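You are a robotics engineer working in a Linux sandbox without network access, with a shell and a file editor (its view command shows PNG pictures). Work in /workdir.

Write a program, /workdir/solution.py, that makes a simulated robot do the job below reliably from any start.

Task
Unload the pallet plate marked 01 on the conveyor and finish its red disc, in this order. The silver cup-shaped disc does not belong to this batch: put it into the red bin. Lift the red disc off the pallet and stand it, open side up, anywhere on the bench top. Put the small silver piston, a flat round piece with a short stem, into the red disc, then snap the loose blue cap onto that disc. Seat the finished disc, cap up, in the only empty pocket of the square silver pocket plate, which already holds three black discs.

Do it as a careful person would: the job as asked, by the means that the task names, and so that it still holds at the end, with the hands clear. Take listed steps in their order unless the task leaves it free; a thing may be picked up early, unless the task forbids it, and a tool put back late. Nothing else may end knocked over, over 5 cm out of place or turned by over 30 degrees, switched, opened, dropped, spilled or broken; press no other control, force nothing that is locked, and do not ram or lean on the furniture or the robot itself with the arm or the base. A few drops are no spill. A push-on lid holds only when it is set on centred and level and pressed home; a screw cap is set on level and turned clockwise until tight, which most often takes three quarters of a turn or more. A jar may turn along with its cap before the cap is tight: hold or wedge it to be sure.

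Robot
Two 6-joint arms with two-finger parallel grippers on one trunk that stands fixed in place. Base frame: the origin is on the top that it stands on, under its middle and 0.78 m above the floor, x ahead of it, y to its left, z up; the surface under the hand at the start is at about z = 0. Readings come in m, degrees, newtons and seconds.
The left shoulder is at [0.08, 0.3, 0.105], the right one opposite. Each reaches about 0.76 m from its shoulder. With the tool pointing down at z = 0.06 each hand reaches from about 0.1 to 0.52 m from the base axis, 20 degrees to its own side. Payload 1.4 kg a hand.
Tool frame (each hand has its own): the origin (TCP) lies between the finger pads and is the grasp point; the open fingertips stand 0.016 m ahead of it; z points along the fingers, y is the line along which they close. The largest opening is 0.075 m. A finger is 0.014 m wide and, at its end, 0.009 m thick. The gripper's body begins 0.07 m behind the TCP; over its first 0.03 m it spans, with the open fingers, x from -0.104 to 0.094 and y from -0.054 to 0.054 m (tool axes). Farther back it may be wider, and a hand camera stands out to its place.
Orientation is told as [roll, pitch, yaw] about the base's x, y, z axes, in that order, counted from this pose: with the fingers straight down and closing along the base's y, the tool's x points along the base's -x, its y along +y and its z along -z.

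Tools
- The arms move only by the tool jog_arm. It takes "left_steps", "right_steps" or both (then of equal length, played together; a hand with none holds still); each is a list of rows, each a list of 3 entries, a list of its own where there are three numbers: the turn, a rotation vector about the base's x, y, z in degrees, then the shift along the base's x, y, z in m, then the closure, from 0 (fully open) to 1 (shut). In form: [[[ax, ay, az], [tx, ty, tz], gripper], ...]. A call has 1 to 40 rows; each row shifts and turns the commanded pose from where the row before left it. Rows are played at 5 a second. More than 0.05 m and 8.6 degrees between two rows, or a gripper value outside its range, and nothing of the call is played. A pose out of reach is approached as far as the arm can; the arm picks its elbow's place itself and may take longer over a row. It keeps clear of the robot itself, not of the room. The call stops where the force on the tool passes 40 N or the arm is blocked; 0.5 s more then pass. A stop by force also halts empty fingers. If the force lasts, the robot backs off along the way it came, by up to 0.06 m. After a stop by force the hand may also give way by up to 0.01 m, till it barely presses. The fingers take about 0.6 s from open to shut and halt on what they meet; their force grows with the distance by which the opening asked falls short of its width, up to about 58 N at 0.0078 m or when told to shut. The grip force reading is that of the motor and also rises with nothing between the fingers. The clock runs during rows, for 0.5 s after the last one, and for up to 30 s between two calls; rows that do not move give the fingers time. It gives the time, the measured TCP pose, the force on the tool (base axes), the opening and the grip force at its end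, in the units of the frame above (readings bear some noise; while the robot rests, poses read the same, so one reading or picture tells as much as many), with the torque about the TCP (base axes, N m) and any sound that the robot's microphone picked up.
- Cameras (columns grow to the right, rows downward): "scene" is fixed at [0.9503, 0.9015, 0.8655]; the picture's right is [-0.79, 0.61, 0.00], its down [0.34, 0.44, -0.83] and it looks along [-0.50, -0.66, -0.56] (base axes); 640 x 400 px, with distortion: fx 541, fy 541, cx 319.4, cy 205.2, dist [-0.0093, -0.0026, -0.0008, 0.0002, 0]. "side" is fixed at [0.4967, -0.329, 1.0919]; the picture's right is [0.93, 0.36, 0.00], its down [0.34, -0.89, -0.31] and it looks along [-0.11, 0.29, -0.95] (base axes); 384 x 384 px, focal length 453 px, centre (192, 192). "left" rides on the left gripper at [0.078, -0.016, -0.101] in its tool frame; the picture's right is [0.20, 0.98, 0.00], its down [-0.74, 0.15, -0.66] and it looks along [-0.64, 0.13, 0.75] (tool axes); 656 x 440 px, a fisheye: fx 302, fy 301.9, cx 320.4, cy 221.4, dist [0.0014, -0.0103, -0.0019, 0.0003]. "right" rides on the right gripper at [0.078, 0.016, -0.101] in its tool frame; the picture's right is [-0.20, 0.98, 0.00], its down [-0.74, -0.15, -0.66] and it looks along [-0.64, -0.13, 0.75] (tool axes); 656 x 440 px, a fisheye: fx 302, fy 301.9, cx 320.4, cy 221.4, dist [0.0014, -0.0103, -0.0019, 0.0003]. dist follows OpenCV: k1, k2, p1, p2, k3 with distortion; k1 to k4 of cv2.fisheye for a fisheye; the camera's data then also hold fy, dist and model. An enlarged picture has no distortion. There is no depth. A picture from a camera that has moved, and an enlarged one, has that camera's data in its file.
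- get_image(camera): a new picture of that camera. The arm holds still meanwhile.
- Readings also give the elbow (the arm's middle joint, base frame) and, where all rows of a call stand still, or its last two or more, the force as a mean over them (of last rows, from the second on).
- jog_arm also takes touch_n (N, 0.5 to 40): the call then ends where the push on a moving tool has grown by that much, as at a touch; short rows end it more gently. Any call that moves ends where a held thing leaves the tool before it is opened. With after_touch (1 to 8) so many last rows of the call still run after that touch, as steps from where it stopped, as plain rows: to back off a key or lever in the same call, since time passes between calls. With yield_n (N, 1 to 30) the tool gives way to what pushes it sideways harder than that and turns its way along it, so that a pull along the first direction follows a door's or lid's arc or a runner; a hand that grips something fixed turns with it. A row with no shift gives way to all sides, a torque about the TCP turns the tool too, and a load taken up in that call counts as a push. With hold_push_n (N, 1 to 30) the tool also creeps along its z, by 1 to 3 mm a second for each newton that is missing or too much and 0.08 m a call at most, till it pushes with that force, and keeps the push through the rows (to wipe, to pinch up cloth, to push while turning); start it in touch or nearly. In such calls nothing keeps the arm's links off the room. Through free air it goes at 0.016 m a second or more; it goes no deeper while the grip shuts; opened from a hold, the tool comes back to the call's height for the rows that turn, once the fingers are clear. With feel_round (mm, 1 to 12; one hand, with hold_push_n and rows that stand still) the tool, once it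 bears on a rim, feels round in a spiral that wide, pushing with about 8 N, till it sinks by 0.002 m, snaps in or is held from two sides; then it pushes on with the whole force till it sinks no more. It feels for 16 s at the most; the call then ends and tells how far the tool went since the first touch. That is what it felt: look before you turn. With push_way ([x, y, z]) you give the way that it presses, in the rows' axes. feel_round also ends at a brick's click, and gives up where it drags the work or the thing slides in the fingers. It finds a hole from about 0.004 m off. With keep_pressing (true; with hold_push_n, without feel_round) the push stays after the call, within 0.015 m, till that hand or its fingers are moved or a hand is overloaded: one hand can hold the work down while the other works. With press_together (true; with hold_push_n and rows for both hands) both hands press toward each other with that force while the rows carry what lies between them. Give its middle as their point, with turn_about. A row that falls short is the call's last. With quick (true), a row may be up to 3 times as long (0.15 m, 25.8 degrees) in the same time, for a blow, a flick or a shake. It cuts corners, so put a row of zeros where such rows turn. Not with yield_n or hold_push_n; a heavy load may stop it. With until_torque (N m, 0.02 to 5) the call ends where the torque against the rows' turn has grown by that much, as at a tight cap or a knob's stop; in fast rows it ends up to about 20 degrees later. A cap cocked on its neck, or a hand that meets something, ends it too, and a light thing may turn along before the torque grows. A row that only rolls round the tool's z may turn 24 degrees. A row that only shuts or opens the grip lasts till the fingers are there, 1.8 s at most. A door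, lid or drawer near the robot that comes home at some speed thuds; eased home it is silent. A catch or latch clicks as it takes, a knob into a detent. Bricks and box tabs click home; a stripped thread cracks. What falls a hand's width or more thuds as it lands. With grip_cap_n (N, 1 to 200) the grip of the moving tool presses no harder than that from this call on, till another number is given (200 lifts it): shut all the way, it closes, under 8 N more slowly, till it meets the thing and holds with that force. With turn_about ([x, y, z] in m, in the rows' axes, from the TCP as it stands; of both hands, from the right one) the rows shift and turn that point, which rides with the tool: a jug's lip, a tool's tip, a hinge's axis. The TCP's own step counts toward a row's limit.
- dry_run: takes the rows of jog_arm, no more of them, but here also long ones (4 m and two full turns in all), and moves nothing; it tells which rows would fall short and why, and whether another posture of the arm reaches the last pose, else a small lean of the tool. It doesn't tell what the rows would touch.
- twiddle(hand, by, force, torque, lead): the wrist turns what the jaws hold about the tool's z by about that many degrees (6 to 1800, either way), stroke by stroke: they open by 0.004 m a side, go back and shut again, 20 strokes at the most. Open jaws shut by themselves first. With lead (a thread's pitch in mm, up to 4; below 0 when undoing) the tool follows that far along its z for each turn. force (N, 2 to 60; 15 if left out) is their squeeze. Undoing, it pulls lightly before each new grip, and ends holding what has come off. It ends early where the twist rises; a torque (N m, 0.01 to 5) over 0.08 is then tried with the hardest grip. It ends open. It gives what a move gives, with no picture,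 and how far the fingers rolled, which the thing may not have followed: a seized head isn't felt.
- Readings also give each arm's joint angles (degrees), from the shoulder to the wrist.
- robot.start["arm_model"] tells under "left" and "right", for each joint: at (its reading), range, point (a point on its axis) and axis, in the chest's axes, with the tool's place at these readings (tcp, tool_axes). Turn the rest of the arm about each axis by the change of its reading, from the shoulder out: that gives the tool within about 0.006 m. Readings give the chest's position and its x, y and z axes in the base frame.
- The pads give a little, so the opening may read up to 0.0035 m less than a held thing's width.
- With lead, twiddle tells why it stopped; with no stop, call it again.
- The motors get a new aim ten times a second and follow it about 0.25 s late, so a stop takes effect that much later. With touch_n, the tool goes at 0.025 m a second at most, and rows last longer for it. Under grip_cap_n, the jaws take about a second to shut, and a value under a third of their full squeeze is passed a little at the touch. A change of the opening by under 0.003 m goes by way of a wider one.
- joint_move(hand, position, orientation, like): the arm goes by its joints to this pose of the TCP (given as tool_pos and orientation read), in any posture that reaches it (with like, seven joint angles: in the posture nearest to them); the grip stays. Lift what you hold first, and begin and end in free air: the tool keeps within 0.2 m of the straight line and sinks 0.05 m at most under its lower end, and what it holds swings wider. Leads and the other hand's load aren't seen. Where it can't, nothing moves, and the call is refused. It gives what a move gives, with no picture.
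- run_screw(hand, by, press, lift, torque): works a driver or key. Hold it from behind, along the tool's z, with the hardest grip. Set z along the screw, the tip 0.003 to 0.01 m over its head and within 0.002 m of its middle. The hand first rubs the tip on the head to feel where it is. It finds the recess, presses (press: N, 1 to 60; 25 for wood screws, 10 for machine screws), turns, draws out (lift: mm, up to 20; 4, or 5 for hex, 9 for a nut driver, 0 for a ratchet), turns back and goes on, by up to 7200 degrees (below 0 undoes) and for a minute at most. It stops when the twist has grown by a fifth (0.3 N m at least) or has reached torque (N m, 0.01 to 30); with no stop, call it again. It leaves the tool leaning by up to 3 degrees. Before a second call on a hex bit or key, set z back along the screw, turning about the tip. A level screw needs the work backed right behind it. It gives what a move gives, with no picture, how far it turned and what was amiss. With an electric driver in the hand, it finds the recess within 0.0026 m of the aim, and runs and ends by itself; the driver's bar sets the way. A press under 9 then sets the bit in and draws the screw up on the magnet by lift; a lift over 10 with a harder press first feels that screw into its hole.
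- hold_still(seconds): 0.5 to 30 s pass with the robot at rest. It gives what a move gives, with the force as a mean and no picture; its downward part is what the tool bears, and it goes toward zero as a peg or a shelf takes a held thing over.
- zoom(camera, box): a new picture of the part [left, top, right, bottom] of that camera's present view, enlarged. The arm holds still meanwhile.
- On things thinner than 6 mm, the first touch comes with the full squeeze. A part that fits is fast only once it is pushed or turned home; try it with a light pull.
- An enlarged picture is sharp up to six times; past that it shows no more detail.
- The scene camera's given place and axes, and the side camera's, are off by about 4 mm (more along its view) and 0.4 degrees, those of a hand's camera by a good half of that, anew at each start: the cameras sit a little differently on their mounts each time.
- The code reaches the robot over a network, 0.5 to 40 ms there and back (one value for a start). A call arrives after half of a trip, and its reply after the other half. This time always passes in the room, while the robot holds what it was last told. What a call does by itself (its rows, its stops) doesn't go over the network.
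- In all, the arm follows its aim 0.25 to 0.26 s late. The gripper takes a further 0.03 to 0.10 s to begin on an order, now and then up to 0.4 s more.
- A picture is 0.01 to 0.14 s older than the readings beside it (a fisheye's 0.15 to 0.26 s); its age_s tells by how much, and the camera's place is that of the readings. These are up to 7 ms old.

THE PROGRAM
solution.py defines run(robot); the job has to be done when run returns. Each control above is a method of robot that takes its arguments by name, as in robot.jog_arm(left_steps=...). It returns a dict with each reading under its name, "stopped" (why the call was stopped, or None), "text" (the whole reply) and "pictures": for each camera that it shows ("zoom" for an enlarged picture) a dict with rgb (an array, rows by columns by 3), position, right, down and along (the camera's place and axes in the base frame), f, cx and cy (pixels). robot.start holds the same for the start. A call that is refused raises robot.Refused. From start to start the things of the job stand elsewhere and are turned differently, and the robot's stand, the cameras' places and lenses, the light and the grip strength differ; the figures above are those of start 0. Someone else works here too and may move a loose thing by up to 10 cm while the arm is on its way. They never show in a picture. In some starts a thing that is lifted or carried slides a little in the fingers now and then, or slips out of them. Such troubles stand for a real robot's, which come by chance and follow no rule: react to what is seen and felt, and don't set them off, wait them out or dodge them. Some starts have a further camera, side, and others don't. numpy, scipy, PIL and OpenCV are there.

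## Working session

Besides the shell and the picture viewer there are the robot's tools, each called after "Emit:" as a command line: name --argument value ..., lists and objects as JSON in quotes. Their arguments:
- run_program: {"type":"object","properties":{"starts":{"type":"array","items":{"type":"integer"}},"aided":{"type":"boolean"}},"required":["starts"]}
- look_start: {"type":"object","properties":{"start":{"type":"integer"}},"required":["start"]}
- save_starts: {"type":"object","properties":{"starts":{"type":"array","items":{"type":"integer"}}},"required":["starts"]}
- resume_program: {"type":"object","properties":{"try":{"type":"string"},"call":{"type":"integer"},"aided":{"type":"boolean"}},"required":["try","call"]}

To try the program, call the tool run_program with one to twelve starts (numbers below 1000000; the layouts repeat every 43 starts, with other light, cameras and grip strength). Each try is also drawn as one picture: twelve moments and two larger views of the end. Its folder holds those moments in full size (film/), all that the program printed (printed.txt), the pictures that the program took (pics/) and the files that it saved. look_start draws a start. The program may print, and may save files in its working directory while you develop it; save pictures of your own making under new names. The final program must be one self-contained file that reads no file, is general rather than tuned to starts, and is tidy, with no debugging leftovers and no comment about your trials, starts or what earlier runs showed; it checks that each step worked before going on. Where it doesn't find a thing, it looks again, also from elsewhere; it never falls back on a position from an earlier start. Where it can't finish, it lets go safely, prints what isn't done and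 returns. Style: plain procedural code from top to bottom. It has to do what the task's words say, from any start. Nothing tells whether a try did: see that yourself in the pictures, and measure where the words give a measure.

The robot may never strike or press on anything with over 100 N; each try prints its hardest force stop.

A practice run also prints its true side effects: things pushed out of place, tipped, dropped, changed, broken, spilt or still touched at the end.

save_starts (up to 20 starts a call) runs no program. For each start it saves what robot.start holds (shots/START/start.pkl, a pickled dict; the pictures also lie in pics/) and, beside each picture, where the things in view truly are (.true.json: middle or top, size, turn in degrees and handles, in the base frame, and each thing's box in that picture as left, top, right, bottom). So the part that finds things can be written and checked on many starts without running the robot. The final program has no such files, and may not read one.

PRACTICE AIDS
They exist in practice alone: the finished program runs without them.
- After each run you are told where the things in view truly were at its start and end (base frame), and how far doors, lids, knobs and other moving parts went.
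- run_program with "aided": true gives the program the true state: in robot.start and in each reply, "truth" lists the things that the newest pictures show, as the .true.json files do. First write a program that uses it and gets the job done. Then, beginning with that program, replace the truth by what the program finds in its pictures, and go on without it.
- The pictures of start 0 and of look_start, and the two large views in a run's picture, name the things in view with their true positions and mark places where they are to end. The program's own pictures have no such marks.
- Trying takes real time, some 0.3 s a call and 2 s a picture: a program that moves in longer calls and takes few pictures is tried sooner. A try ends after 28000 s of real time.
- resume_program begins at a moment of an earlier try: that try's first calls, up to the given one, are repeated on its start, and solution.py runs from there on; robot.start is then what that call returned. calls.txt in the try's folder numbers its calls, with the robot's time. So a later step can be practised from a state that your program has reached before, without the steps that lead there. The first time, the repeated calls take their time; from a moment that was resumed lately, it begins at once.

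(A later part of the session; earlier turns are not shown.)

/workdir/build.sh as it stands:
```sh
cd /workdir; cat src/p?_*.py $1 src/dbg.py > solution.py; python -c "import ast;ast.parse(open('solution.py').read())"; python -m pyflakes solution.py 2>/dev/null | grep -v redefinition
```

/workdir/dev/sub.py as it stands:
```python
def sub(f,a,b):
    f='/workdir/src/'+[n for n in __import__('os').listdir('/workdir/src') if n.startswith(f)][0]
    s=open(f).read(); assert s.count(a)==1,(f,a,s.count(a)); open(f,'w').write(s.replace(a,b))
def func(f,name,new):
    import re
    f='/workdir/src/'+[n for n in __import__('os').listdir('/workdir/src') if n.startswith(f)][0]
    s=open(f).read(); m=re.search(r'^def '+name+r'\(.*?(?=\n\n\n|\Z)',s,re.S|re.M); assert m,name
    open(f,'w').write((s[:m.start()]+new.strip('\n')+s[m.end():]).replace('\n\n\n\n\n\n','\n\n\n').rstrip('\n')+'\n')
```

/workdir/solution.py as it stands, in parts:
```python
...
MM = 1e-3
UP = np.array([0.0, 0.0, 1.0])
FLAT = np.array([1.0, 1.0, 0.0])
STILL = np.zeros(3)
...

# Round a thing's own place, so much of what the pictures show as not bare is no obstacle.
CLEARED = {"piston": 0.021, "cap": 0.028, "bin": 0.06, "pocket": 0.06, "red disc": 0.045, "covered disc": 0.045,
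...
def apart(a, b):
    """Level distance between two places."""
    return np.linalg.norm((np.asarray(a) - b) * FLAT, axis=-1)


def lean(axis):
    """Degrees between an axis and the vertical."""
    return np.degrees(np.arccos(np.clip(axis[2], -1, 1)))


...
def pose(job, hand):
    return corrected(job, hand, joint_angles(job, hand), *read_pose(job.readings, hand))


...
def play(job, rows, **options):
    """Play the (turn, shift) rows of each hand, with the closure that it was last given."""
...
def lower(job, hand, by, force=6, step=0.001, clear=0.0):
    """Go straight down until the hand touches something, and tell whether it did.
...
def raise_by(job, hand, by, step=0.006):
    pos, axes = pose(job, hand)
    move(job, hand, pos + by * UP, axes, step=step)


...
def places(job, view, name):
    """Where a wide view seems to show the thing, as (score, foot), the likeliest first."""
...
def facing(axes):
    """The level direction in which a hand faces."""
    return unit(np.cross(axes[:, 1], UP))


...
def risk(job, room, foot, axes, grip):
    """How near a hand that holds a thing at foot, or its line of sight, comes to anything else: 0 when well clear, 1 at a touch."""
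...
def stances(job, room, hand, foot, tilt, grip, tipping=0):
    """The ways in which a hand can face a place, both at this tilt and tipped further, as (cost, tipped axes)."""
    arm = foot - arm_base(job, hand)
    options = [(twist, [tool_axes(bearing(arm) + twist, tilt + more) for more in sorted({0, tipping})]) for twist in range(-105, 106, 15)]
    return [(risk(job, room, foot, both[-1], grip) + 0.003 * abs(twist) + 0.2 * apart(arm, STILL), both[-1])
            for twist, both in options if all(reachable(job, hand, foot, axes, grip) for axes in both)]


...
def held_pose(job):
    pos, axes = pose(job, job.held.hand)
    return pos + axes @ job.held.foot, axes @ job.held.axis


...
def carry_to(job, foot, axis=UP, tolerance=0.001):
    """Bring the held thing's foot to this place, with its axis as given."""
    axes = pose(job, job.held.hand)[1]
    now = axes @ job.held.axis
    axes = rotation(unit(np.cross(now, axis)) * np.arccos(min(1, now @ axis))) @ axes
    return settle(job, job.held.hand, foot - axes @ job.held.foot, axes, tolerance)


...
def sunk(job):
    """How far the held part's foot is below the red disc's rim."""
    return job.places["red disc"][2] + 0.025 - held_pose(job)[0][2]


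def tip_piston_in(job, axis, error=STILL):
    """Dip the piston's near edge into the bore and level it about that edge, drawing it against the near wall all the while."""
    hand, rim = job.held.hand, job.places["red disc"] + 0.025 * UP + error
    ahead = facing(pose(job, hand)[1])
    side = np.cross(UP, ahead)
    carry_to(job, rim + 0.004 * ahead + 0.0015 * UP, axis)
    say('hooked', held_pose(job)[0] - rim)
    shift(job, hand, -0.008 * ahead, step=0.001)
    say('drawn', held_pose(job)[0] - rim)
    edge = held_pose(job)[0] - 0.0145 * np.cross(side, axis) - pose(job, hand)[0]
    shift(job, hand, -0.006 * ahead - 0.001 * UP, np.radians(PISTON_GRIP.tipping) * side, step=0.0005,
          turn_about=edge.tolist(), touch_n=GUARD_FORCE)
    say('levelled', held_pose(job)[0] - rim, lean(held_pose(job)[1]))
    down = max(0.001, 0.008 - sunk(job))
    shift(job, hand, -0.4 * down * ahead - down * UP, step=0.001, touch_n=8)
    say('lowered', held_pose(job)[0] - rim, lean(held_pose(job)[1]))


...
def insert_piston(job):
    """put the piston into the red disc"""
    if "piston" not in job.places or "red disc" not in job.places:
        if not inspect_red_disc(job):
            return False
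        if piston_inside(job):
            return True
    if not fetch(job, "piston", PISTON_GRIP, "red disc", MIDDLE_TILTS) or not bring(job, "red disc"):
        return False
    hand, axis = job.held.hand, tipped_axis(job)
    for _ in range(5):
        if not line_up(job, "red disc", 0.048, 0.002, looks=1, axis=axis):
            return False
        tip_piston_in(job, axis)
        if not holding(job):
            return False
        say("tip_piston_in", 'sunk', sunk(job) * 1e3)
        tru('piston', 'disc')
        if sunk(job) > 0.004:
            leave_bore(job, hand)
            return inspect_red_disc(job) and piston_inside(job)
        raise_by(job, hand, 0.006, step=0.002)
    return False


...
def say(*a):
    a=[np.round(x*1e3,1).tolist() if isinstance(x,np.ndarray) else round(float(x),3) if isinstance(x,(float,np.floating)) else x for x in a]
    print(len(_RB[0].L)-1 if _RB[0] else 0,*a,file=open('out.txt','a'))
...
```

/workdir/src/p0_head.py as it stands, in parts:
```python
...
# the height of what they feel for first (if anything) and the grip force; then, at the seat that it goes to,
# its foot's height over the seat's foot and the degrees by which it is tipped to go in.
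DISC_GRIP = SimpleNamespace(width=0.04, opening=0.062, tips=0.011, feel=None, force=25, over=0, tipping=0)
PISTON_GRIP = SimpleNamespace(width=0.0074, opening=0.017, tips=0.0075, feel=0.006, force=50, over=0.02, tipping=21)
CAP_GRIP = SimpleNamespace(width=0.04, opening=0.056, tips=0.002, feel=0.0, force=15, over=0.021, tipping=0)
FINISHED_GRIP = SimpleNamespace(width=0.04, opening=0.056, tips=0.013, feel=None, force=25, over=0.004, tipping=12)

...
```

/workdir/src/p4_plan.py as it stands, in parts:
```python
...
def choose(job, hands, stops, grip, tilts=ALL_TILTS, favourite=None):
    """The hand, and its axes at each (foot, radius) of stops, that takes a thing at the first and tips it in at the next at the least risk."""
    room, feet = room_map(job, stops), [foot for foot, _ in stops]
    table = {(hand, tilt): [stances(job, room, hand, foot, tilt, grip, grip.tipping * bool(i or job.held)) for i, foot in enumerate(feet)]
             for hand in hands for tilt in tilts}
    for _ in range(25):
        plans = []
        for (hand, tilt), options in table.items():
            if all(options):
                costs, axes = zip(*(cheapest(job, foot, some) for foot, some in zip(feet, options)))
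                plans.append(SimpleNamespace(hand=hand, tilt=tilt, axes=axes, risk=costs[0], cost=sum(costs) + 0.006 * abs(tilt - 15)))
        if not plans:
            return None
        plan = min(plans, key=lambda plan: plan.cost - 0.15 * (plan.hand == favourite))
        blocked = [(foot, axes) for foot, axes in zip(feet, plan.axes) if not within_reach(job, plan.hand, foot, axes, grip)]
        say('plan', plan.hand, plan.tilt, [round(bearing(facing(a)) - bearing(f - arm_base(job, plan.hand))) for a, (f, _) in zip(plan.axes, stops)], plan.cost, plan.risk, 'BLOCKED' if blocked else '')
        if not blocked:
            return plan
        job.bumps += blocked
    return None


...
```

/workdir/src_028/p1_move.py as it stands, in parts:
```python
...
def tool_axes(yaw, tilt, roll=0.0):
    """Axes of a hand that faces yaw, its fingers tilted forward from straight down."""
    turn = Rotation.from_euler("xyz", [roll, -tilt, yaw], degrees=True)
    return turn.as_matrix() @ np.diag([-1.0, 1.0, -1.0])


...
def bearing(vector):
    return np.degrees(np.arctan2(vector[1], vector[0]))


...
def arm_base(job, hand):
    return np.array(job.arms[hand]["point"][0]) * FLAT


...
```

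```bash
cd /workdir; cat > tmp/e.py <<'EOF'
exec(open('/workdir/dev/sub.py').read())
func('p7','tip_piston_in','''
def tip_piston_in(job, axis):
    """Dip the piston's near edge into the bore, draw it against the near wall and level it about that edge.

    The edge is kept at one depth throughout: leaning on the rim would swing the piston in the fingers.
    """
    hand, rim = job.held.hand, job.places["red disc"] + 0.025 * UP
    ahead = facing(pose(job, hand)[1])
    side = np.cross(UP, ahead)
    if not carry_to(job, rim + 0.006 * ahead + 0.007 * UP, axis, 0.0008):
        say('BUMP', 'hook')
        return
    for count, (turn, draw) in enumerate(LEVELLING):
        foot, axis = held_pose(job)
        edge = foot - 0.0145 * np.cross(side, axis)
        down = np.clip(0.8 * (edge[2] - rim[2] + 0.0042), -0.002, 0.002 if count else 0.005)
        play(job, {hand: [(np.radians(turn) * side, -MM * draw * ahead - down * UP)]}, turn_about=(edge - pose(job, hand)[0]).tolist())
    say('levelled', held_pose(job)[0] - rim, lean(held_pose(job)[1]))
    if sunk(job) < 0.008:
        lower(job, hand, 0.009 - sunk(job))
    job.places["red disc"] += (held_pose(job)[0] - rim) * FLAT
''')
sub('p7','if sunk(job) > 0.004:','if sunk(job) > 0.0058:')
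sub('p7','        raise_by(job, hand, 0.006, step=0.002)\n','        raise_by(job, hand, 0.012, step=0.002)\n')
sub('p0','# Round a thing','''# The moves that level the piston in the bore: degrees turned and mm drawn toward the arm.
LEVELLING = [(0, 0), (0, 1), (0, 4), (0, 4), (3, 3), (3, 2), (3, 2), (3, 2), (3, 2), (3, 2), (3, 1)]

# Round a thing''')
sub('p4','''    return [(risk(job, room, foot, both[-1], grip) + 0.003 * abs(twist) + 0.2 * apart(arm, STILL), both[-1])
            for twist, both in options if all(reachable(job, hand, foot, axes, grip) for axes in both)]''',
'''    return [(risk(job, room, foot, both[-1], grip) + 0.003 * abs(twist) + 0.2 * apart(arm, STILL), both[-1])
            for twist, both in options
            if all(reachable(job, hand, foot + MM * tipping * way * facing(axes), axes, grip) for axes in both for way in (-1, 0.5))]''')
EOF
python tmp/e.py; sh build.sh; grep -n "MM \* tipping" solution.py
```

```text
873:            if all(reachable(job, hand, foot + MM * tipping * way * facing(axes), axes, grip) for axes in both for way in (-1, 0.5))]
```

```bash
cd /workdir; cat > tmp/e.py <<'EOF'
exec(open('/workdir/dev/sub.py').read())
func('p4','stances','''
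def stances(job, room, hand, foot, tilt, grip, seating=False):
    """The ways in which a hand can face a place, as (cost, axes); to seat a part there, it must also be able to tip it and draw it back."""
    arm, options = foot - arm_base(job, hand), []
    for twist in range(-105, 106, 15):
        level, tipped = (tool_axes(bearing(arm) + twist, tilt + more) for more in (0, grip.tipping * seating))
        poses = [(foot - back * facing(level), axes) for back in (0, grip.draw) for axes in (level, tipped)] if seating else [(foot, level)]
        if all(reachable(job, hand, place, axes, grip) for place, axes in poses):
            options.append((risk(job, room, foot, tipped, grip) + 0.003 * abs(twist) + 0.2 * apart(arm, STILL), tipped))
    return options
''')
sub('p4','grip.tipping * bool(i or job.held))','bool(i or job.held))')
sub('p0',"its foot's height over the seat's foot and the degrees by which it is tipped to go in.","its foot's height over the seat's foot, the degrees by which it is tipped to go in and how far it is drawn back.")
sub('p0','force=25, over=0, tipping=0)','force=25, over=0, tipping=0, draw=0)')
sub('p0','over=0.02, tipping=21)','over=0.02, tipping=21, draw=0.025)')
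sub('p0','over=0.021, tipping=0)','over=0.021, tipping=0, draw=0)')
sub('p0','over=0.004, tipping=12)','over=0.004, tipping=12, draw=0.01)')
EOF
python tmp/e.py; sh build.sh
```

```text
(no output)
```

Emit:
run_program --starts '[2,4,6,7,8,10,11,13,14,15,16,18]' --aided true

```text
start 2: the program ran to its end; ended at 298 s after 211 calls; force stops 0; side effects: none; picture: runs/033_start2/film.png
truly, at the start (base frame, m): disc middle [0.564, -0.065, 0.161], turned 0.0 degrees; rejects bin middle [0.384, -0.297, 0.025], turned -100.0 degrees; disc middle [0.564, 0.061, 0.161], turned 0.0 degrees; work bench top [0.225, 0.35, 0.0], turned 0.0 degrees; piston middle [0.278, 0.037, 0.008], turned 115.0 degrees; silver plate second pocket top [0.347, -0.056, 0.008], turned 0.0 degrees; conveyor stop button middle [0.432, 0.349, 0.06], slid to -0.0 (shut 0.0, open 0.004); emergency stop middle [0.49, 0.349, 0.081], slid to 0.0 (shut 0.0, open 0.008); conveyor start button middle [0.432, 0.388, 0.06], slid to -0.0 (shut 0.0, open 0.004); belt speed dial middle [0.441, 0.435, 0.064], turned to 0.0 degrees (shut -45.0, open 45.0); cap middle [0.25, -0.249, 0.004], turned 0.0 degrees; disc middle [0.413, -0.122, 0.019], turned 0.0 degrees; disc middle [0.347, -0.122, 0.019], turned 0.0 degrees; destination switch middle [0.443, 0.503, 0.064], turned to -45.0 degrees (shut -45.0, open 45.0); main switch middle [0.496, 0.503, 0.064], turned to 90.0 degrees (shut 0.0, open 90.0); pocket plate middle [0.38, -0.089, 0.008], turned 0.0 degrees
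truly, at the end (base frame, m): disc middle [0.369, -0.296, 0.016], turned -24.0 degrees; rejects bin middle [0.384, -0.297, 0.025], turned -100.0 degrees; disc middle [0.347, -0.056, 0.021], turned 8.0 degrees; work bench top [0.225, 0.35, 0.0], turned 0.0 degrees; piston middle [0.347, -0.056, 0.021], turned 97.0 degrees; silver plate second pocket top [0.347, -0.056, 0.008], turned 0.0 degrees; disc tray middle [0.265, 0.5, 0.008], turned 0.0 degrees; belt speed dial middle [0.441, 0.435, 0.064], turned to 0.0 degrees (shut -45.0, open 45.0); conveyor start button middle [0.432, 0.388, 0.06], slid to -0.0 (shut 0.0, open 0.004); destination switch middle [0.443, 0.503, 0.064], turned to -45.0 degrees (shut -45.0, open 45.0); conveyor stop button middle [0.432, 0.349, 0.06], slid to -0.0 (shut 0.0, open 0.004); pallet gate middle [0.471, 0.6, 0.135], slid to 0.0 (shut 0.0, open 0.024); emergency stop middle [0.49, 0.349, 0.081], slid to 0.0 (shut 0.0, open 0.008); main switch middle [0.496, 0.503, 0.064], turned to 90.0 degrees (shut 0.0, open 90.0); disc middle [0.347, -0.122, 0.019], turned 0.0 degrees; disc middle [0.413, -0.122, 0.019], turned 0.0 degrees
truly, parts that move: conveyor stop button slides from 0 (shut) to 4 (open) mm: -0 at the start, -0 to -0 on the way, -0 at the end; emergency stop slides from 0 (shut) to 8 (open) mm: 0 at the start, 0 to 0 on the way, 0 at the end; conveyor start button slides from 0 (shut) to 4 (open) mm: -0 at the start, -0 to -0 on the way, -0 at the end; belt speed dial turns from -45 (shut) to 45 (open) degrees: 0 at the start, 0 to 0 on the way, 0 at the end; destination switch turns from -45 (shut) to 45 (open) degrees: -45 at the start, -45 to -45 on the way, -45 at the end; main switch turns from 0 (shut) to 90 (open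) degrees: 90 at the start, 90 to 90 on the way, 90 at the end; pallet gate slides from 0 (shut) to 24 (open) mm: 0 at the start, 0 to 0 on the way, 0 at the end; measure button slides from 0 (shut) to 4 (open) mm: -0 at the start, -0 to -0 on the way, -0 at the end

start 4: the program ran to its end; ended at 319 s after 239 calls; force stops 0; side effects: none; picture: runs/033_start4/film.png
truly, at the start (base frame, m): disc middle [0.564, -0.015, 0.161], turned 0.0 degrees; rejects bin middle [0.422, -0.331, 0.025], turned -94.0 degrees; disc middle [0.564, 0.111, 0.161], turned 0.0 degrees; work bench top [0.225, 0.4, 0.0], turned 0.0 degrees; piston middle [0.257, 0.314, 0.008], turned -152.0 degrees; silver plate second pocket top [0.347, 0.086, 0.008], turned 0.0 degrees; conveyor stop button middle [0.432, 0.399, 0.06], slid to -0.0 (shut 0.0, open 0.004); emergency stop middle [0.49, 0.399, 0.081], slid to 0.0 (shut 0.0, open 0.008); conveyor start button middle [0.432, 0.438, 0.06], slid to -0.0 (shut 0.0, open 0.004); belt speed dial middle [0.441, 0.485, 0.064], turned to 0.0 degrees (shut -45.0, open 45.0); cap middle [0.413, 0.086, 0.031], turned 0.0 degrees; parts scale middle [0.588, -0.35, 0.009], turned 0.0 degrees; disc middle [0.413, 0.086, 0.019], turned 0.0 degrees; destination switch middle [0.443, 0.553, 0.064], turned to -45.0 degrees (shut -45.0, open 45.0); pocket plate middle [0.38, 0.053, 0.008], turned 0.0 degrees; cap middle [0.25, -0.107, 0.004], turned 0.0 degrees
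truly, at the end (base frame, m): disc middle [0.402, -0.33, 0.016], turned -25.0 degrees; rejects bin middle [0.422, -0.331, 0.025], turned -94.0 degrees; disc middle [0.348, 0.087, 0.021], turned -28.0 degrees; work bench top [0.225, 0.4, 0.0], turned 0.0 degrees; piston middle [0.348, 0.087, 0.021], turned -168.0 degrees; silver plate second pocket top [0.347, 0.086, 0.008], turned 0.0 degrees; disc tray middle [0.265, 0.55, 0.008], turned 0.0 degrees; belt speed dial middle [0.441, 0.485, 0.064], turned to 0.0 degrees (shut -45.0, open 45.0); destination switch middle [0.443, 0.553, 0.064], turned to -45.0 degrees (shut -45.0, open 45.0); main switch middle [0.496, 0.553, 0.064], turned to 90.0 degrees (shut 0.0, open 90.0); pallet gate middle [0.471, 0.65, 0.135], slid to 0.0 (shut 0.0, open 0.024); measure button middle [0.336, 0.76, 0.027], slid to -0.0 (shut 0.0, open 0.004); cap middle [0.348, 0.087, 0.033], turned 33.0 degrees; parts scale middle [0.588, -0.35, 0.009], turned 0.0 degrees; cap middle [0.413, 0.086, 0.031], turned 0.0 degrees; disc middle [0.413, 0.086, 0.019], turned 0.0 degrees
truly, parts that move: conveyor stop button slides from 0 (shut) to 4 (open) mm: -0 at the start, -0 to -0 on the way, -0 at the end; emergency stop slides from 0 (shut) to 8 (open) mm: 0 at the start, 0 to 0 on the way, 0 at the end; conveyor start button slides from 0 (shut) to 4 (open) mm: -0 at the start, -0 to -0 on the way, -0 at the end; belt speed dial turns from -45 (shut) to 45 (open) degrees: 0 at the start, 0 to 0 on the way, 0 at the end; destination switch turns from -45 (shut) to 45 (open) degrees: -45 at the start, -45 to -45 on the way, -45 at the end; main switch turns from 0 (shut) to 90 (open) degrees: 90 at the start, 90 to 90 on the way, 90 at the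 end; pallet gate slides from 0 (shut) to 24 (open) mm: 0 at the start, 0 to 0 on the way, 0 at the end; measure button slides from 0 (shut) to 4 (open) mm: -0 at the start, -0 to -0 on the way, -0 at the end

start 6: the program ran to its end; ended at 280 s after 210 calls; force stops 0; side effects: none; picture: runs/033_start6/film.png
truly, at the start (base frame, m): disc middle [0.564, -0.115, 0.161], turned 0.0 degrees; rejects bin middle [0.428, -0.161, 0.025], turned -63.0 degrees; disc middle [0.564, 0.011, 0.161], turned 0.0 degrees; work bench top [0.225, 0.3, 0.0], turned 0.0 degrees; piston middle [0.244, 0.232, 0.008], turned 3.0 degrees; silver plate second pocket top [0.347, 0.166, 0.008], turned 0.0 degrees; conveyor stop button middle [0.432, 0.299, 0.06], slid to -0.0 (shut 0.0, open 0.004); conveyor start button middle [0.432, 0.338, 0.06], slid to -0.0 (shut 0.0, open 0.004); emergency stop middle [0.49, 0.299, 0.081], slid to 0.0 (shut 0.0, open 0.008); belt speed dial middle [0.441, 0.385, 0.064], turned to 0.0 degrees (shut -45.0, open 45.0); cap middle [0.413, 0.166, 0.031], turned 0.0 degrees; disc middle [0.413, 0.166, 0.019], turned 0.0 degrees; destination switch middle [0.443, 0.453, 0.064], turned to -45.0 degrees (shut -45.0, open 45.0); main switch middle [0.496, 0.453, 0.064], turned to 90.0 degrees (shut 0.0, open 90.0); pocket plate middle [0.38, 0.133, 0.008], turned 0.0 degrees; disc middle [0.413, 0.1, 0.019], turned 0.0 degrees
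truly, at the end (base frame, m): disc middle [0.424, -0.166, 0.016], turned 6.0 degrees; rejects bin middle [0.428, -0.161, 0.025], turned -63.0 degrees; disc middle [0.346, 0.167, 0.021], turned 77.0 degrees; work bench top [0.225, 0.3, 0.0], turned 0.0 degrees; piston middle [0.346, 0.167, 0.021], turned 32.0 degrees; silver plate second pocket top [0.347, 0.166, 0.008], turned 0.0 degrees; disc tray middle [0.265, 0.45, 0.008], turned 0.0 degrees; destination switch middle [0.443, 0.453, 0.064], turned to -45.0 degrees (shut -45.0, open 45.0); belt speed dial middle [0.441, 0.385, 0.064], turned to 0.0 degrees (shut -45.0, open 45.0); conveyor start button middle [0.432, 0.338, 0.06], slid to -0.0 (shut 0.0, open 0.004); pallet gate middle [0.471, 0.55, 0.135], slid to 0.0 (shut 0.0, open 0.024); conveyor stop button middle [0.432, 0.299, 0.06], slid to -0.0 (shut 0.0, open 0.004); main switch middle [0.496, 0.453, 0.064], turned to 90.0 degrees (shut 0.0, open 90.0); emergency stop middle [0.49, 0.299, 0.081], slid to 0.0 (shut 0.0, open 0.008); cap middle [0.346, 0.167, 0.033], turned 35.0 degrees; cap middle [0.413, 0.166, 0.031], turned 0.0 degrees
truly, parts that move: conveyor stop button slides from 0 (shut) to 4 (open) mm: -0 at the start, -0 to -0 on the way, -0 at the end; conveyor start button slides from 0 (shut) to 4 (open) mm: -0 at the start, -0 to -0 on the way, -0 at the end; emergency stop slides from 0 (shut) to 8 (open) mm: 0 at the start, 0 to 0 on the way, 0 at the end; belt speed dial turns from -45 (shut) to 45 (open) degrees: 0 at the start, 0 to 0 on the way, 0 at the end; destination switch turns from -45 (shut) to 45 (open) degrees: -45 at the start, -45 to -45 on the way, -45 at the end; main switch turns from 0 (shut) to 90 (open) degrees: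 90 at the start, 90 to 90 on the way, 90 at the end; pallet gate slides from 0 (shut) to 24 (open) mm: 0 at the start, 0 to 0 on the way, 0 at the end; measure button slides from 0 (shut) to 4 (open) mm: -0 at the start, -0 to -0 on the way, -0 at the end

start 7: the program ran to its end; ended at 298 s after 200 calls; force stops 0; side effects: none; picture: runs/033_start7/film.png
truly, at the start (base frame, m): disc middle [0.564, -0.065, 0.161], turned 0.0 degrees; rejects bin middle [0.546, -0.24, 0.025], turned 0.0 degrees; disc middle [0.564, 0.061, 0.161], turned 0.0 degrees; work bench top [0.225, 0.35, 0.0], turned 0.0 degrees; piston middle [0.396, 0.22, 0.008], turned -156.0 degrees; silver plate second pocket top [0.523, 0.073, 0.008], turned 0.0 degrees; conveyor stop button middle [0.432, 0.349, 0.06], slid to -0.0 (shut 0.0, open 0.004); emergency stop middle [0.49, 0.349, 0.081], slid to 0.0 (shut 0.0, open 0.008); conveyor start button middle [0.432, 0.388, 0.06], slid to -0.0 (shut 0.0, open 0.004); belt speed dial middle [0.441, 0.435, 0.064], turned to 0.0 degrees (shut -45.0, open 45.0); cap middle [0.426, -0.12, 0.004], turned 0.0 degrees; destination switch middle [0.443, 0.503, 0.064], turned to -45.0 degrees (shut -45.0, open 45.0); main switch middle [0.496, 0.503, 0.064], turned to 90.0 degrees (shut 0.0, open 90.0); parts scale middle [0.588, -0.4, 0.009], turned 0.0 degrees; disc tray middle [0.265, 0.5, 0.008], turned 0.0 degrees; cap middle [0.589, 0.073, 0.031], turned 0.0 degrees
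truly, at the end (base frame, m): disc middle [0.541, -0.239, 0.016], turned -19.0 degrees; rejects bin middle [0.546, -0.24, 0.025], turned 0.0 degrees; disc middle [0.523, 0.072, 0.021], turned 50.0 degrees; work bench top [0.225, 0.35, 0.0], turned 0.0 degrees; piston middle [0.522, 0.072, 0.021], turned -160.0 degrees; silver plate second pocket top [0.523, 0.073, 0.008], turned 0.0 degrees; disc tray middle [0.265, 0.5, 0.008], turned 0.0 degrees; belt speed dial middle [0.441, 0.435, 0.064], turned to 0.0 degrees (shut -45.0, open 45.0); conveyor start button middle [0.432, 0.388, 0.06], slid to -0.0 (shut 0.0, open 0.004); destination switch middle [0.443, 0.503, 0.064], turned to -45.0 degrees (shut -45.0, open 45.0); conveyor stop button middle [0.432, 0.349, 0.06], slid to -0.0 (shut 0.0, open 0.004); pallet gate middle [0.471, 0.6, 0.135], slid to 0.0 (shut 0.0, open 0.024); emergency stop middle [0.49, 0.349, 0.081], slid to 0.0 (shut 0.0, open 0.008); main switch middle [0.496, 0.503, 0.064], turned to 90.0 degrees (shut 0.0, open 90.0); measure button middle [0.336, 0.71, 0.027], slid to -0.0 (shut 0.0, open 0.004); parts scale middle [0.588, -0.4, 0.009], turned 0.0 degrees
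truly, parts that move: conveyor stop button slides from 0 (shut) to 4 (open) mm: -0 at the start, -0 to -0 on the way, -0 at the end; emergency stop slides from 0 (shut) to 8 (open) mm: 0 at the start, 0 to 0 on the way, 0 at the end; conveyor start button slides from 0 (shut) to 4 (open) mm: -0 at the start, -0 to -0 on the way, -0 at the end; belt speed dial turns from -45 (shut) to 45 (open) degrees: 0 at the start, 0 to 0 on the way, 0 at the end; destination switch turns from -45 (shut) to 45 (open) degrees: -45 at the start, -45 to -45 on the way, -45 at the end; main switch turns from 0 (shut) to 90 (open) degrees: 90 at the start, 90 to 90 on the way, 90 at the end; pallet gate slides from 0 (shut) to 24 (open) mm: 0 at the start, 0 to 0 on the way, 0 at the end; measure button slides from 0 (shut) to 4 (open) mm: -0 at the start, -0 to -0 on the way, -0 at the end

start 8: the program ran to its end; ended at 276 s after 204 calls; force stops 0; side effects: none; picture: runs/033_start8/film.png
truly, at the start (base frame, m): disc middle [0.564, -0.065, 0.161], turned 0.0 degrees; rejects bin middle [0.412, -0.277, 0.025], turned -70.0 degrees; disc middle [0.564, 0.061, 0.161], turned 0.0 degrees; work bench top [0.225, 0.35, 0.0], turned 0.0 degrees; piston middle [0.42, 0.16, 0.008], turned -77.0 degrees; silver plate second pocket top [0.347, 0.022, 0.008], turned 0.0 degrees; conveyor stop button middle [0.432, 0.349, 0.06], slid to -0.0 (shut 0.0, open 0.004); emergency stop middle [0.49, 0.349, 0.081], slid to 0.0 (shut 0.0, open 0.008); conveyor start button middle [0.432, 0.388, 0.06], slid to -0.0 (shut 0.0, open 0.004); belt speed dial middle [0.441, 0.435, 0.064], turned to 0.0 degrees (shut -45.0, open 45.0); destination switch middle [0.443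, 0.503, 0.064], turned to -45.0 degrees (shut -45.0, open 45.0); cap middle [0.25, -0.171, 0.004], turned 0.0 degrees; main switch middle [0.496, 0.503, 0.064], turned to 90.0 degrees (shut 0.0, open 90.0); parts scale middle [0.588, -0.4, 0.009], turned 0.0 degrees; disc tray middle [0.265, 0.5, 0.008], turned 0.0 degrees; disc middle [0.413, -0.044, 0.019], turned 0.0 degrees
truly, at the end (base frame, m): disc middle [0.402, -0.28, 0.016], turned -14.0 degrees; rejects bin middle [0.412, -0.277, 0.025], turned -70.0 degrees; disc middle [0.347, 0.022, 0.021], turned 38.0 degrees; work bench top [0.225, 0.35, 0.0], turned 0.0 degrees; piston middle [0.347, 0.022, 0.021], turned -98.0 degrees; silver plate second pocket top [0.347, 0.022, 0.008], turned 0.0 degrees; disc tray middle [0.265, 0.5, 0.008], turned 0.0 degrees; belt speed dial middle [0.441, 0.435, 0.064], turned to 0.0 degrees (shut -45.0, open 45.0); conveyor start button middle [0.432, 0.388, 0.06], slid to -0.0 (shut 0.0, open 0.004); conveyor stop button middle [0.432, 0.349, 0.06], slid to -0.0 (shut 0.0, open 0.004); destination switch middle [0.443, 0.503, 0.064], turned to -45.0 degrees (shut -45.0, open 45.0); pallet gate middle [0.471, 0.6, 0.135], slid to 0.0 (shut 0.0, open 0.024); emergency stop middle [0.49, 0.349, 0.081], slid to 0.0 (shut 0.0, open 0.008); main switch middle [0.496, 0.503, 0.064], turned to 90.0 degrees (shut 0.0, open 90.0); parts scale middle [0.588, -0.4, 0.009], turned 0.0 degrees
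truly, parts that move: conveyor stop button slides from 0 (shut) to 4 (open) mm: -0 at the start, -0 to -0 on the way, -0 at the end; emergency stop slides from 0 (shut) to 8 (open) mm: 0 at the start, 0 to 0 on the way, 0 at the end; conveyor start button slides from 0 (shut) to 4 (open) mm: -0 at the start, -0 to -0 on the way, -0 at the end; belt speed dial turns from -45 (shut) to 45 (open) degrees: 0 at the start, 0 to 0 on the way, 0 at the end; destination switch turns from -45 (shut) to 45 (open) degrees: -45 at the start, -45 to -45 on the way, -45 at the end; main switch turns from 0 (shut) to 90 (open) degrees: 90 at the start, 90 to 90 on the way, 90 at the end; pallet gate slides from 0 (shut) to 24 (open) mm: 0 at the start, 0 to 0 on the way, 0 at the end; measure button slides from 0 (shut) to 4 (open) mm: -0 at the start, -0 to -0 on the way, -0 at the end

start 10: the program ran to its end; ended at 268 s after 188 calls; force stops 0; side effects: none; picture: runs/033_start10/film.png
truly, at the start (base frame, m): disc middle [0.564, -0.015, 0.161], turned 0.0 degrees; rejects bin middle [0.302, -0.265, 0.025], turned 123.0 degrees; disc middle [0.564, 0.111, 0.161], turned 0.0 degrees; work bench top [0.225, 0.4, 0.0], turned 0.0 degrees; piston middle [0.339, 0.34, 0.008], turned -172.0 degrees; silver plate second pocket top [0.347, 0.158, 0.008], turned 0.0 degrees; conveyor stop button middle [0.432, 0.399, 0.06], slid to -0.0 (shut 0.0, open 0.004); emergency stop middle [0.49, 0.399, 0.081], slid to 0.0 (shut 0.0, open 0.008); conveyor start button middle [0.432, 0.438, 0.06], slid to -0.0 (shut 0.0, open 0.004); cap middle [0.413, 0.158, 0.031], turned 0.0 degrees; disc middle [0.413, 0.158, 0.019], turned 0.0 degrees; belt speed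 dial middle [0.441, 0.485, 0.064], turned to 0.0 degrees (shut -45.0, open 45.0); pocket plate middle [0.38, 0.125, 0.008], turned 0.0 degrees; parts scale middle [0.588, -0.35, 0.009], turned 0.0 degrees; disc middle [0.413, 0.092, 0.019], turned 0.0 degrees; disc middle [0.347, 0.092, 0.019], turned 0.0 degrees
truly, at the end (base frame, m): disc middle [0.291, -0.264, 0.016], turned -20.0 degrees; rejects bin middle [0.302, -0.265, 0.025], turned 123.0 degrees; disc middle [0.346, 0.158, 0.021], turned -12.0 degrees; work bench top [0.225, 0.4, 0.0], turned 0.0 degrees; piston middle [0.346, 0.158, 0.021], turned 108.0 degrees; silver plate second pocket top [0.347, 0.158, 0.008], turned 0.0 degrees; disc tray middle [0.265, 0.55, 0.008], turned 0.0 degrees; conveyor start button middle [0.432, 0.438, 0.06], slid to -0.0 (shut 0.0, open 0.004); conveyor stop button middle [0.432, 0.399, 0.06], slid to -0.0 (shut 0.0, open 0.004); belt speed dial middle [0.441, 0.485, 0.064], turned to 0.0 degrees (shut -45.0, open 45.0); destination switch middle [0.443, 0.553, 0.064], turned to -45.0 degrees (shut -45.0, open 45.0); emergency stop middle [0.49, 0.399, 0.081], slid to 0.0 (shut 0.0, open 0.008); main switch middle [0.496, 0.553, 0.064], turned to 90.0 degrees (shut 0.0, open 90.0); pallet gate middle [0.471, 0.65, 0.135], slid to 0.0 (shut 0.0, open 0.024); cap middle [0.346, 0.158, 0.033], turned 33.0 degrees; cap middle [0.413, 0.158, 0.031], turned 0.0 degrees
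truly, parts that move: conveyor stop button slides from 0 (shut) to 4 (open) mm: -0 at the start, -0 to -0 on the way, -0 at the end; emergency stop slides from 0 (shut) to 8 (open) mm: 0 at the start, 0 to 0 on the way, 0 at the end; conveyor start button slides from 0 (shut) to 4 (open) mm: -0 at the start, -0 to -0 on the way, -0 at the end; belt speed dial turns from -45 (shut) to 45 (open) degrees: 0 at the start, 0 to 0 on the way, 0 at the end; parts scale tare button slides from 0 (shut) to 2 (open) mm: -0 at the start, -0 to -0 on the way, -0 at the end; destination switch turns from -45 (shut) to 45 (open) degrees: -45 at the start, -45 to -45 on the way, -45 at the end; main switch turns from 0 (shut) to 90 (open) degrees: 90 at the start, 90 to 90 on the way, 90 at the end; pallet gate slides from 0 (shut) to 24 (open) mm: 0 at the start, 0 to 0 on the way, 0 at the end

start 11: the program ran to its end; ended at 422 s after 292 calls; force stops 0; side effects: none; picture: runs/033_start11/film.png
truly, at the start (base frame, m): disc middle [0.564, -0.115, 0.161], turned 0.0 degrees; rejects bin middle [0.424, -0.369, 0.025], turned -91.0 degrees; disc middle [0.564, 0.011, 0.161], turned 0.0 degrees; work bench top [0.225, 0.3, 0.0], turned 0.0 degrees; piston middle [0.331, 0.123, 0.008], turned 127.0 degrees; silver plate second pocket top [0.402, 0.023, 0.008], turned 0.0 degrees; conveyor stop button middle [0.432, 0.299, 0.06], slid to -0.0 (shut 0.0, open 0.004); conveyor start button middle [0.432, 0.338, 0.06], slid to -0.0 (shut 0.0, open 0.004); emergency stop middle [0.49, 0.299, 0.081], slid to 0.0 (shut 0.0, open 0.008); belt speed dial middle [0.441, 0.385, 0.064], turned to 0.0 degrees (shut -45.0, open 45.0); destination switch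 middle [0.443, 0.453, 0.064], turned to -45.0 degrees (shut -45.0, open 45.0); main switch middle [0.496, 0.453, 0.064], turned to 90.0 degrees (shut 0.0, open 90.0); cap middle [0.305, -0.17, 0.004], turned 0.0 degrees; disc tray middle [0.265, 0.45, 0.008], turned 0.0 degrees; pallet gate middle [0.471, 0.55, 0.135], slid to 0.0 (shut 0.0, open 0.024); parts scale middle [0.588, -0.45, 0.009], turned 0.0 degrees
truly, at the end (base frame, m): disc middle [0.416, -0.367, 0.016], turned -27.0 degrees; rejects bin middle [0.424, -0.369, 0.025], turned -91.0 degrees; disc middle [0.403, 0.023, 0.021], turned 15.0 degrees; work bench top [0.225, 0.3, 0.0], turned 0.0 degrees; piston middle [0.403, 0.023, 0.021], turned 135.0 degrees; silver plate second pocket top [0.402, 0.023, 0.008], turned 0.0 degrees; disc tray middle [0.265, 0.45, 0.008], turned 0.0 degrees; destination switch middle [0.443, 0.453, 0.064], turned to -45.0 degrees (shut -45.0, open 45.0); belt speed dial middle [0.441, 0.385, 0.064], turned to 0.0 degrees (shut -45.0, open 45.0); conveyor start button middle [0.432, 0.338, 0.06], slid to -0.0 (shut 0.0, open 0.004); pallet gate middle [0.471, 0.55, 0.135], slid to 0.0 (shut 0.0, open 0.024); conveyor stop button middle [0.432, 0.299, 0.06], slid to -0.0 (shut 0.0, open 0.004); measure button middle [0.336, 0.66, 0.027], slid to -0.0 (shut 0.0, open 0.004); main switch middle [0.496, 0.453, 0.064], turned to 90.0 degrees (shut 0.0, open 90.0); emergency stop middle [0.49, 0.299, 0.081], slid to 0.0 (shut 0.0, open 0.008); parts scale middle [0.588, -0.45, 0.009], turned 0.0 degrees
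truly, parts that move: conveyor stop button slides from 0 (shut) to 4 (open) mm: -0 at the start, -0 to -0 on the way, -0 at the end; conveyor start button slides from 0 (shut) to 4 (open) mm: -0 at the start, -0 to -0 on the way, -0 at the end; emergency stop slides from 0 (shut) to 8 (open) mm: 0 at the start, 0 to 0 on the way, 0 at the end; belt speed dial turns from -45 (shut) to 45 (open) degrees: 0 at the start, 0 to 0 on the way, 0 at the end; destination switch turns from -45 (shut) to 45 (open) degrees: -45 at the start, -45 to -45 on the way, -45 at the end; main switch turns from 0 (shut) to 90 (open) degrees: 90 at the start, 90 to 90 on the way, 90 at the end; pallet gate slides from 0 (shut) to 24 (open) mm: 0 at the start, 0 to 0 on the way, 0 at the end; measure button slides from 0 (shut) to 4 (open) mm: -0 at the start, -0 to -0 on the way, -0 at the end

start 13: the program ran to its end; ended at 350 s after 232 calls; force stops 0; side effects: none; picture: runs/033_start13/film.png
truly, at the start (base frame, m): disc middle [0.564, -0.065, 0.161], turned 0.0 degrees; rejects bin middle [0.509, -0.24, 0.025], turned 0.0 degrees; disc middle [0.564, 0.061, 0.161], turned 0.0 degrees; work bench top [0.225, 0.35, 0.0], turned 0.0 degrees; piston middle [0.302, 0.264, 0.008], turned -64.0 degrees; silver plate second pocket top [0.486, 0.073, 0.008], turned 0.0 degrees; conveyor stop button middle [0.432, 0.349, 0.06], slid to -0.0 (shut 0.0, open 0.004); emergency stop middle [0.49, 0.349, 0.081], slid to 0.0 (shut 0.0, open 0.008); conveyor start button middle [0.432, 0.388, 0.06], slid to -0.0 (shut 0.0, open 0.004); belt speed dial middle [0.441, 0.435, 0.064], turned to 0.0 degrees (shut -45.0, open 45.0); cap middle [0.389, -0.12, 0.004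], turned 0.0 degrees; destination switch middle [0.443, 0.503, 0.064], turned to -45.0 degrees (shut -45.0, open 45.0); main switch middle [0.496, 0.503, 0.064], turned to 90.0 degrees (shut 0.0, open 90.0); parts scale middle [0.588, -0.4, 0.009], turned 0.0 degrees; disc tray middle [0.265, 0.5, 0.008], turned 0.0 degrees; cap middle [0.552, 0.073, 0.031], turned 0.0 degrees
truly, at the end (base frame, m): disc middle [0.479, -0.24, 0.016], turned -19.0 degrees; rejects bin middle [0.509, -0.24, 0.025], turned 0.0 degrees; disc middle [0.485, 0.074, 0.021], turned 44.0 degrees; work bench top [0.225, 0.35, 0.0], turned 0.0 degrees; piston middle [0.485, 0.074, 0.021], turned -167.0 degrees; silver plate second pocket top [0.486, 0.073, 0.008], turned 0.0 degrees; disc tray middle [0.265, 0.5, 0.008], turned 0.0 degrees; belt speed dial middle [0.441, 0.435, 0.064], turned to 0.0 degrees (shut -45.0, open 45.0); conveyor start button middle [0.432, 0.388, 0.06], slid to -0.0 (shut 0.0, open 0.004); conveyor stop button middle [0.432, 0.349, 0.06], slid to -0.0 (shut 0.0, open 0.004); destination switch middle [0.443, 0.503, 0.064], turned to -45.0 degrees (shut -45.0, open 45.0); pallet gate middle [0.471, 0.6, 0.135], slid to 0.0 (shut 0.0, open 0.024); emergency stop middle [0.49, 0.349, 0.081], slid to 0.0 (shut 0.0, open 0.008); main switch middle [0.496, 0.503, 0.064], turned to 90.0 degrees (shut 0.0, open 90.0); measure button middle [0.336, 0.71, 0.027], slid to -0.0 (shut 0.0, open 0.004); parts scale middle [0.588, -0.4, 0.009], turned 0.0 degrees
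truly, parts that move: conveyor stop button slides from 0 (shut) to 4 (open) mm: -0 at the start, -0 to -0 on the way, -0 at the end; emergency stop slides from 0 (shut) to 8 (open) mm: 0 at the start, 0 to 0 on the way, 0 at the end; conveyor start button slides from 0 (shut) to 4 (open) mm: -0 at the start, -0 to -0 on the way, -0 at the end; belt speed dial turns from -45 (shut) to 45 (open) degrees: 0 at the start, 0 to 0 on the way, 0 at the end; destination switch turns from -45 (shut) to 45 (open) degrees: -45 at the start, -45 to -45 on the way, -45 at the end; main switch turns from 0 (shut) to 90 (open) degrees: 90 at the start, 90 to 90 on the way, 90 at the end; pallet gate slides from 0 (shut) to 24 (open) mm: 0 at the start, 0 to 0 on the way, 0 at the end; measure button slides from 0 (shut) to 4 (open) mm: -0 at the start, -0 to -0 on the way, -0 at the end

start 14: the program ran to its end; ended at 305 s after 213 calls; force stops 0; side effects: none; picture: runs/033_start14/film.png
truly, at the start (base frame, m): disc middle [0.514, -0.015, 0.161], turned 0.0 degrees; rejects bin middle [0.26, -0.333, 0.025], turned -112.0 degrees; disc middle [0.514, 0.111, 0.161], turned 0.0 degrees; work bench top [0.175, 0.4, 0.0], turned 0.0 degrees; piston middle [0.213, 0.172, 0.008], turned -23.0 degrees; silver plate second pocket top [0.297, -0.009, 0.008], turned 0.0 degrees; emergency stop middle [0.44, 0.399, 0.081], slid to 0.0 (shut 0.0, open 0.008); conveyor stop button middle [0.382, 0.399, 0.06], slid to -0.0 (shut 0.0, open 0.004); conveyor start button middle [0.382, 0.438, 0.06], slid to -0.0 (shut 0.0, open 0.004); parts scale middle [0.538, -0.35, 0.009], turned 0.0 degrees; belt speed dial middle [0.391, 0.485, 0.064], turned to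 0.0 degrees (shut -45.0, open 45.0); parts scale tare button middle [0.59, -0.412, 0.019], slid to -0.0 (shut 0.0, open 0.002); disc middle [0.363, -0.075, 0.019], turned 0.0 degrees; cap middle [0.2, -0.202, 0.004], turned 0.0 degrees; destination switch middle [0.393, 0.553, 0.064], turned to -45.0 degrees (shut -45.0, open 45.0); main switch middle [0.446, 0.553, 0.064], turned to 90.0 degrees (shut 0.0, open 90.0)
truly, at the end (base frame, m): disc middle [0.249, -0.329, 0.016], turned -71.0 degrees; rejects bin middle [0.26, -0.333, 0.025], turned -112.0 degrees; disc middle [0.296, -0.01, 0.021], turned 12.0 degrees; work bench top [0.175, 0.4, 0.0], turned 0.0 degrees; piston middle [0.296, -0.011, 0.021], turned -47.0 degrees; silver plate second pocket top [0.297, -0.009, 0.008], turned 0.0 degrees; conveyor start button middle [0.382, 0.438, 0.06], slid to -0.0 (shut 0.0, open 0.004); conveyor stop button middle [0.382, 0.399, 0.06], slid to -0.0 (shut 0.0, open 0.004); belt speed dial middle [0.391, 0.485, 0.064], turned to 0.0 degrees (shut -45.0, open 45.0); disc tray middle [0.215, 0.55, 0.008], turned 0.0 degrees; destination switch middle [0.393, 0.553, 0.064], turned to -45.0 degrees (shut -45.0, open 45.0); emergency stop middle [0.44, 0.399, 0.081], slid to 0.0 (shut 0.0, open 0.008); main switch middle [0.446, 0.553, 0.064], turned to 90.0 degrees (shut 0.0, open 90.0); parts scale middle [0.538, -0.35, 0.009], turned 0.0 degrees; disc middle [0.297, -0.075, 0.019], turned 0.0 degrees; parts scale tare button middle [0.59, -0.412, 0.019], slid to -0.0 (shut 0.0, open 0.002)
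truly, parts that move: emergency stop slides from 0 (shut) to 8 (open) mm: 0 at the start, 0 to 0 on the way, 0 at the end; conveyor stop button slides from 0 (shut) to 4 (open) mm: -0 at the start, -0 to -0 on the way, -0 at the end; conveyor start button slides from 0 (shut) to 4 (open) mm: -0 at the start, -0 to -0 on the way, -0 at the end; belt speed dial turns from -45 (shut) to 45 (open) degrees: 0 at the start, 0 to 0 on the way, 0 at the end; parts scale tare button slides from 0 (shut) to 2 (open) mm: -0 at the start, -0 to -0 on the way, -0 at the end; destination switch turns from -45 (shut) to 45 (open) degrees: -45 at the start, -45 to -45 on the way, -45 at the end; main switch turns from 0 (shut) to 90 (open) degrees: 90 at the start, 90 to 90 on the way, 90 at the end; pallet gate slides from 0 (shut) to 24 (open) mm: 0 at the start, 0 to 0 on the way, 0 at the end

start 15: the program ran to its end; ended at 299 s after 218 calls; force stops 0; side effects: none; picture: runs/033_start15/film.png
truly, at the start (base frame, m): disc middle [0.564, -0.065, 0.161], turned 0.0 degrees; rejects bin middle [0.395, -0.278, 0.025], turned 65.0 degrees; disc middle [0.564, 0.061, 0.161], turned 0.0 degrees; work bench top [0.225, 0.35, 0.0], turned 0.0 degrees; piston middle [0.41, 0.185, 0.008], turned -68.0 degrees; silver plate second pocket top [0.41, 0.073, 0.008], turned 0.0 degrees; conveyor stop button middle [0.432, 0.349, 0.06], slid to -0.0 (shut 0.0, open 0.004); emergency stop middle [0.49, 0.349, 0.081], slid to 0.0 (shut 0.0, open 0.008); conveyor start button middle [0.432, 0.388, 0.06], slid to -0.0 (shut 0.0, open 0.004); belt speed dial middle [0.441, 0.435, 0.064], turned to 0.0 degrees (shut -45.0, open 45.0); destination switch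 middle [0.443, 0.503, 0.064], turned to -45.0 degrees (shut -45.0, open 45.0); cap middle [0.313, -0.12, 0.004], turned 0.0 degrees; main switch middle [0.496, 0.503, 0.064], turned to 90.0 degrees (shut 0.0, open 90.0); parts scale middle [0.588, -0.4, 0.009], turned 0.0 degrees; cap middle [0.476, 0.073, 0.031], turned 0.0 degrees; disc middle [0.476, 0.073, 0.019], turned 0.0 degrees
truly, at the end (base frame, m): disc middle [0.384, -0.279, 0.016], turned -3.0 degrees; rejects bin middle [0.395, -0.278, 0.025], turned 65.0 degrees; disc middle [0.409, 0.074, 0.021], turned 47.0 degrees; work bench top [0.225, 0.35, 0.0], turned 0.0 degrees; piston middle [0.409, 0.074, 0.021], turned -73.0 degrees; silver plate second pocket top [0.41, 0.073, 0.008], turned 0.0 degrees; disc tray middle [0.265, 0.5, 0.008], turned 0.0 degrees; belt speed dial middle [0.441, 0.435, 0.064], turned to 0.0 degrees (shut -45.0, open 45.0); conveyor start button middle [0.432, 0.388, 0.06], slid to -0.0 (shut 0.0, open 0.004); destination switch middle [0.443, 0.503, 0.064], turned to -45.0 degrees (shut -45.0, open 45.0); conveyor stop button middle [0.432, 0.349, 0.06], slid to -0.0 (shut 0.0, open 0.004); pallet gate middle [0.471, 0.6, 0.135], slid to 0.0 (shut 0.0, open 0.024); emergency stop middle [0.49, 0.349, 0.081], slid to 0.0 (shut 0.0, open 0.008); main switch middle [0.496, 0.503, 0.064], turned to 90.0 degrees (shut 0.0, open 90.0); measure button middle [0.336, 0.71, 0.027], slid to -0.0 (shut 0.0, open 0.004); parts scale middle [0.588, -0.4, 0.009], turned 0.0 degrees
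truly, parts that move: conveyor stop button slides from 0 (shut) to 4 (open) mm: -0 at the start, -0 to -0 on the way, -0 at the end; emergency stop slides from 0 (shut) to 8 (open) mm: 0 at the start, 0 to 0 on the way, 0 at the end; conveyor start button slides from 0 (shut) to 4 (open) mm: -0 at the start, -0 to -0 on the way, -0 at the end; belt speed dial turns from -45 (shut) to 45 (open) degrees: 0 at the start, 0 to 0 on the way, 0 at the end; destination switch turns from -45 (shut) to 45 (open) degrees: -45 at the start, -45 to -45 on the way, -45 at the end; main switch turns from 0 (shut) to 90 (open) degrees: 90 at the start, 90 to 90 on the way, 90 at the end; parts scale tare button slides from 0 (shut) to 2 (open) mm: -0 at the start, -0 to -0 on the way, -0 at the end; pallet gate slides from 0 (shut) to 24 (open) mm: 0 at the start, 0 to 0 on the way, 0 at the end

start 16: the program ran to its end; ended at 98 s after 64 calls; force stops 0; side effects: none; picture: runs/033_start16/film.png
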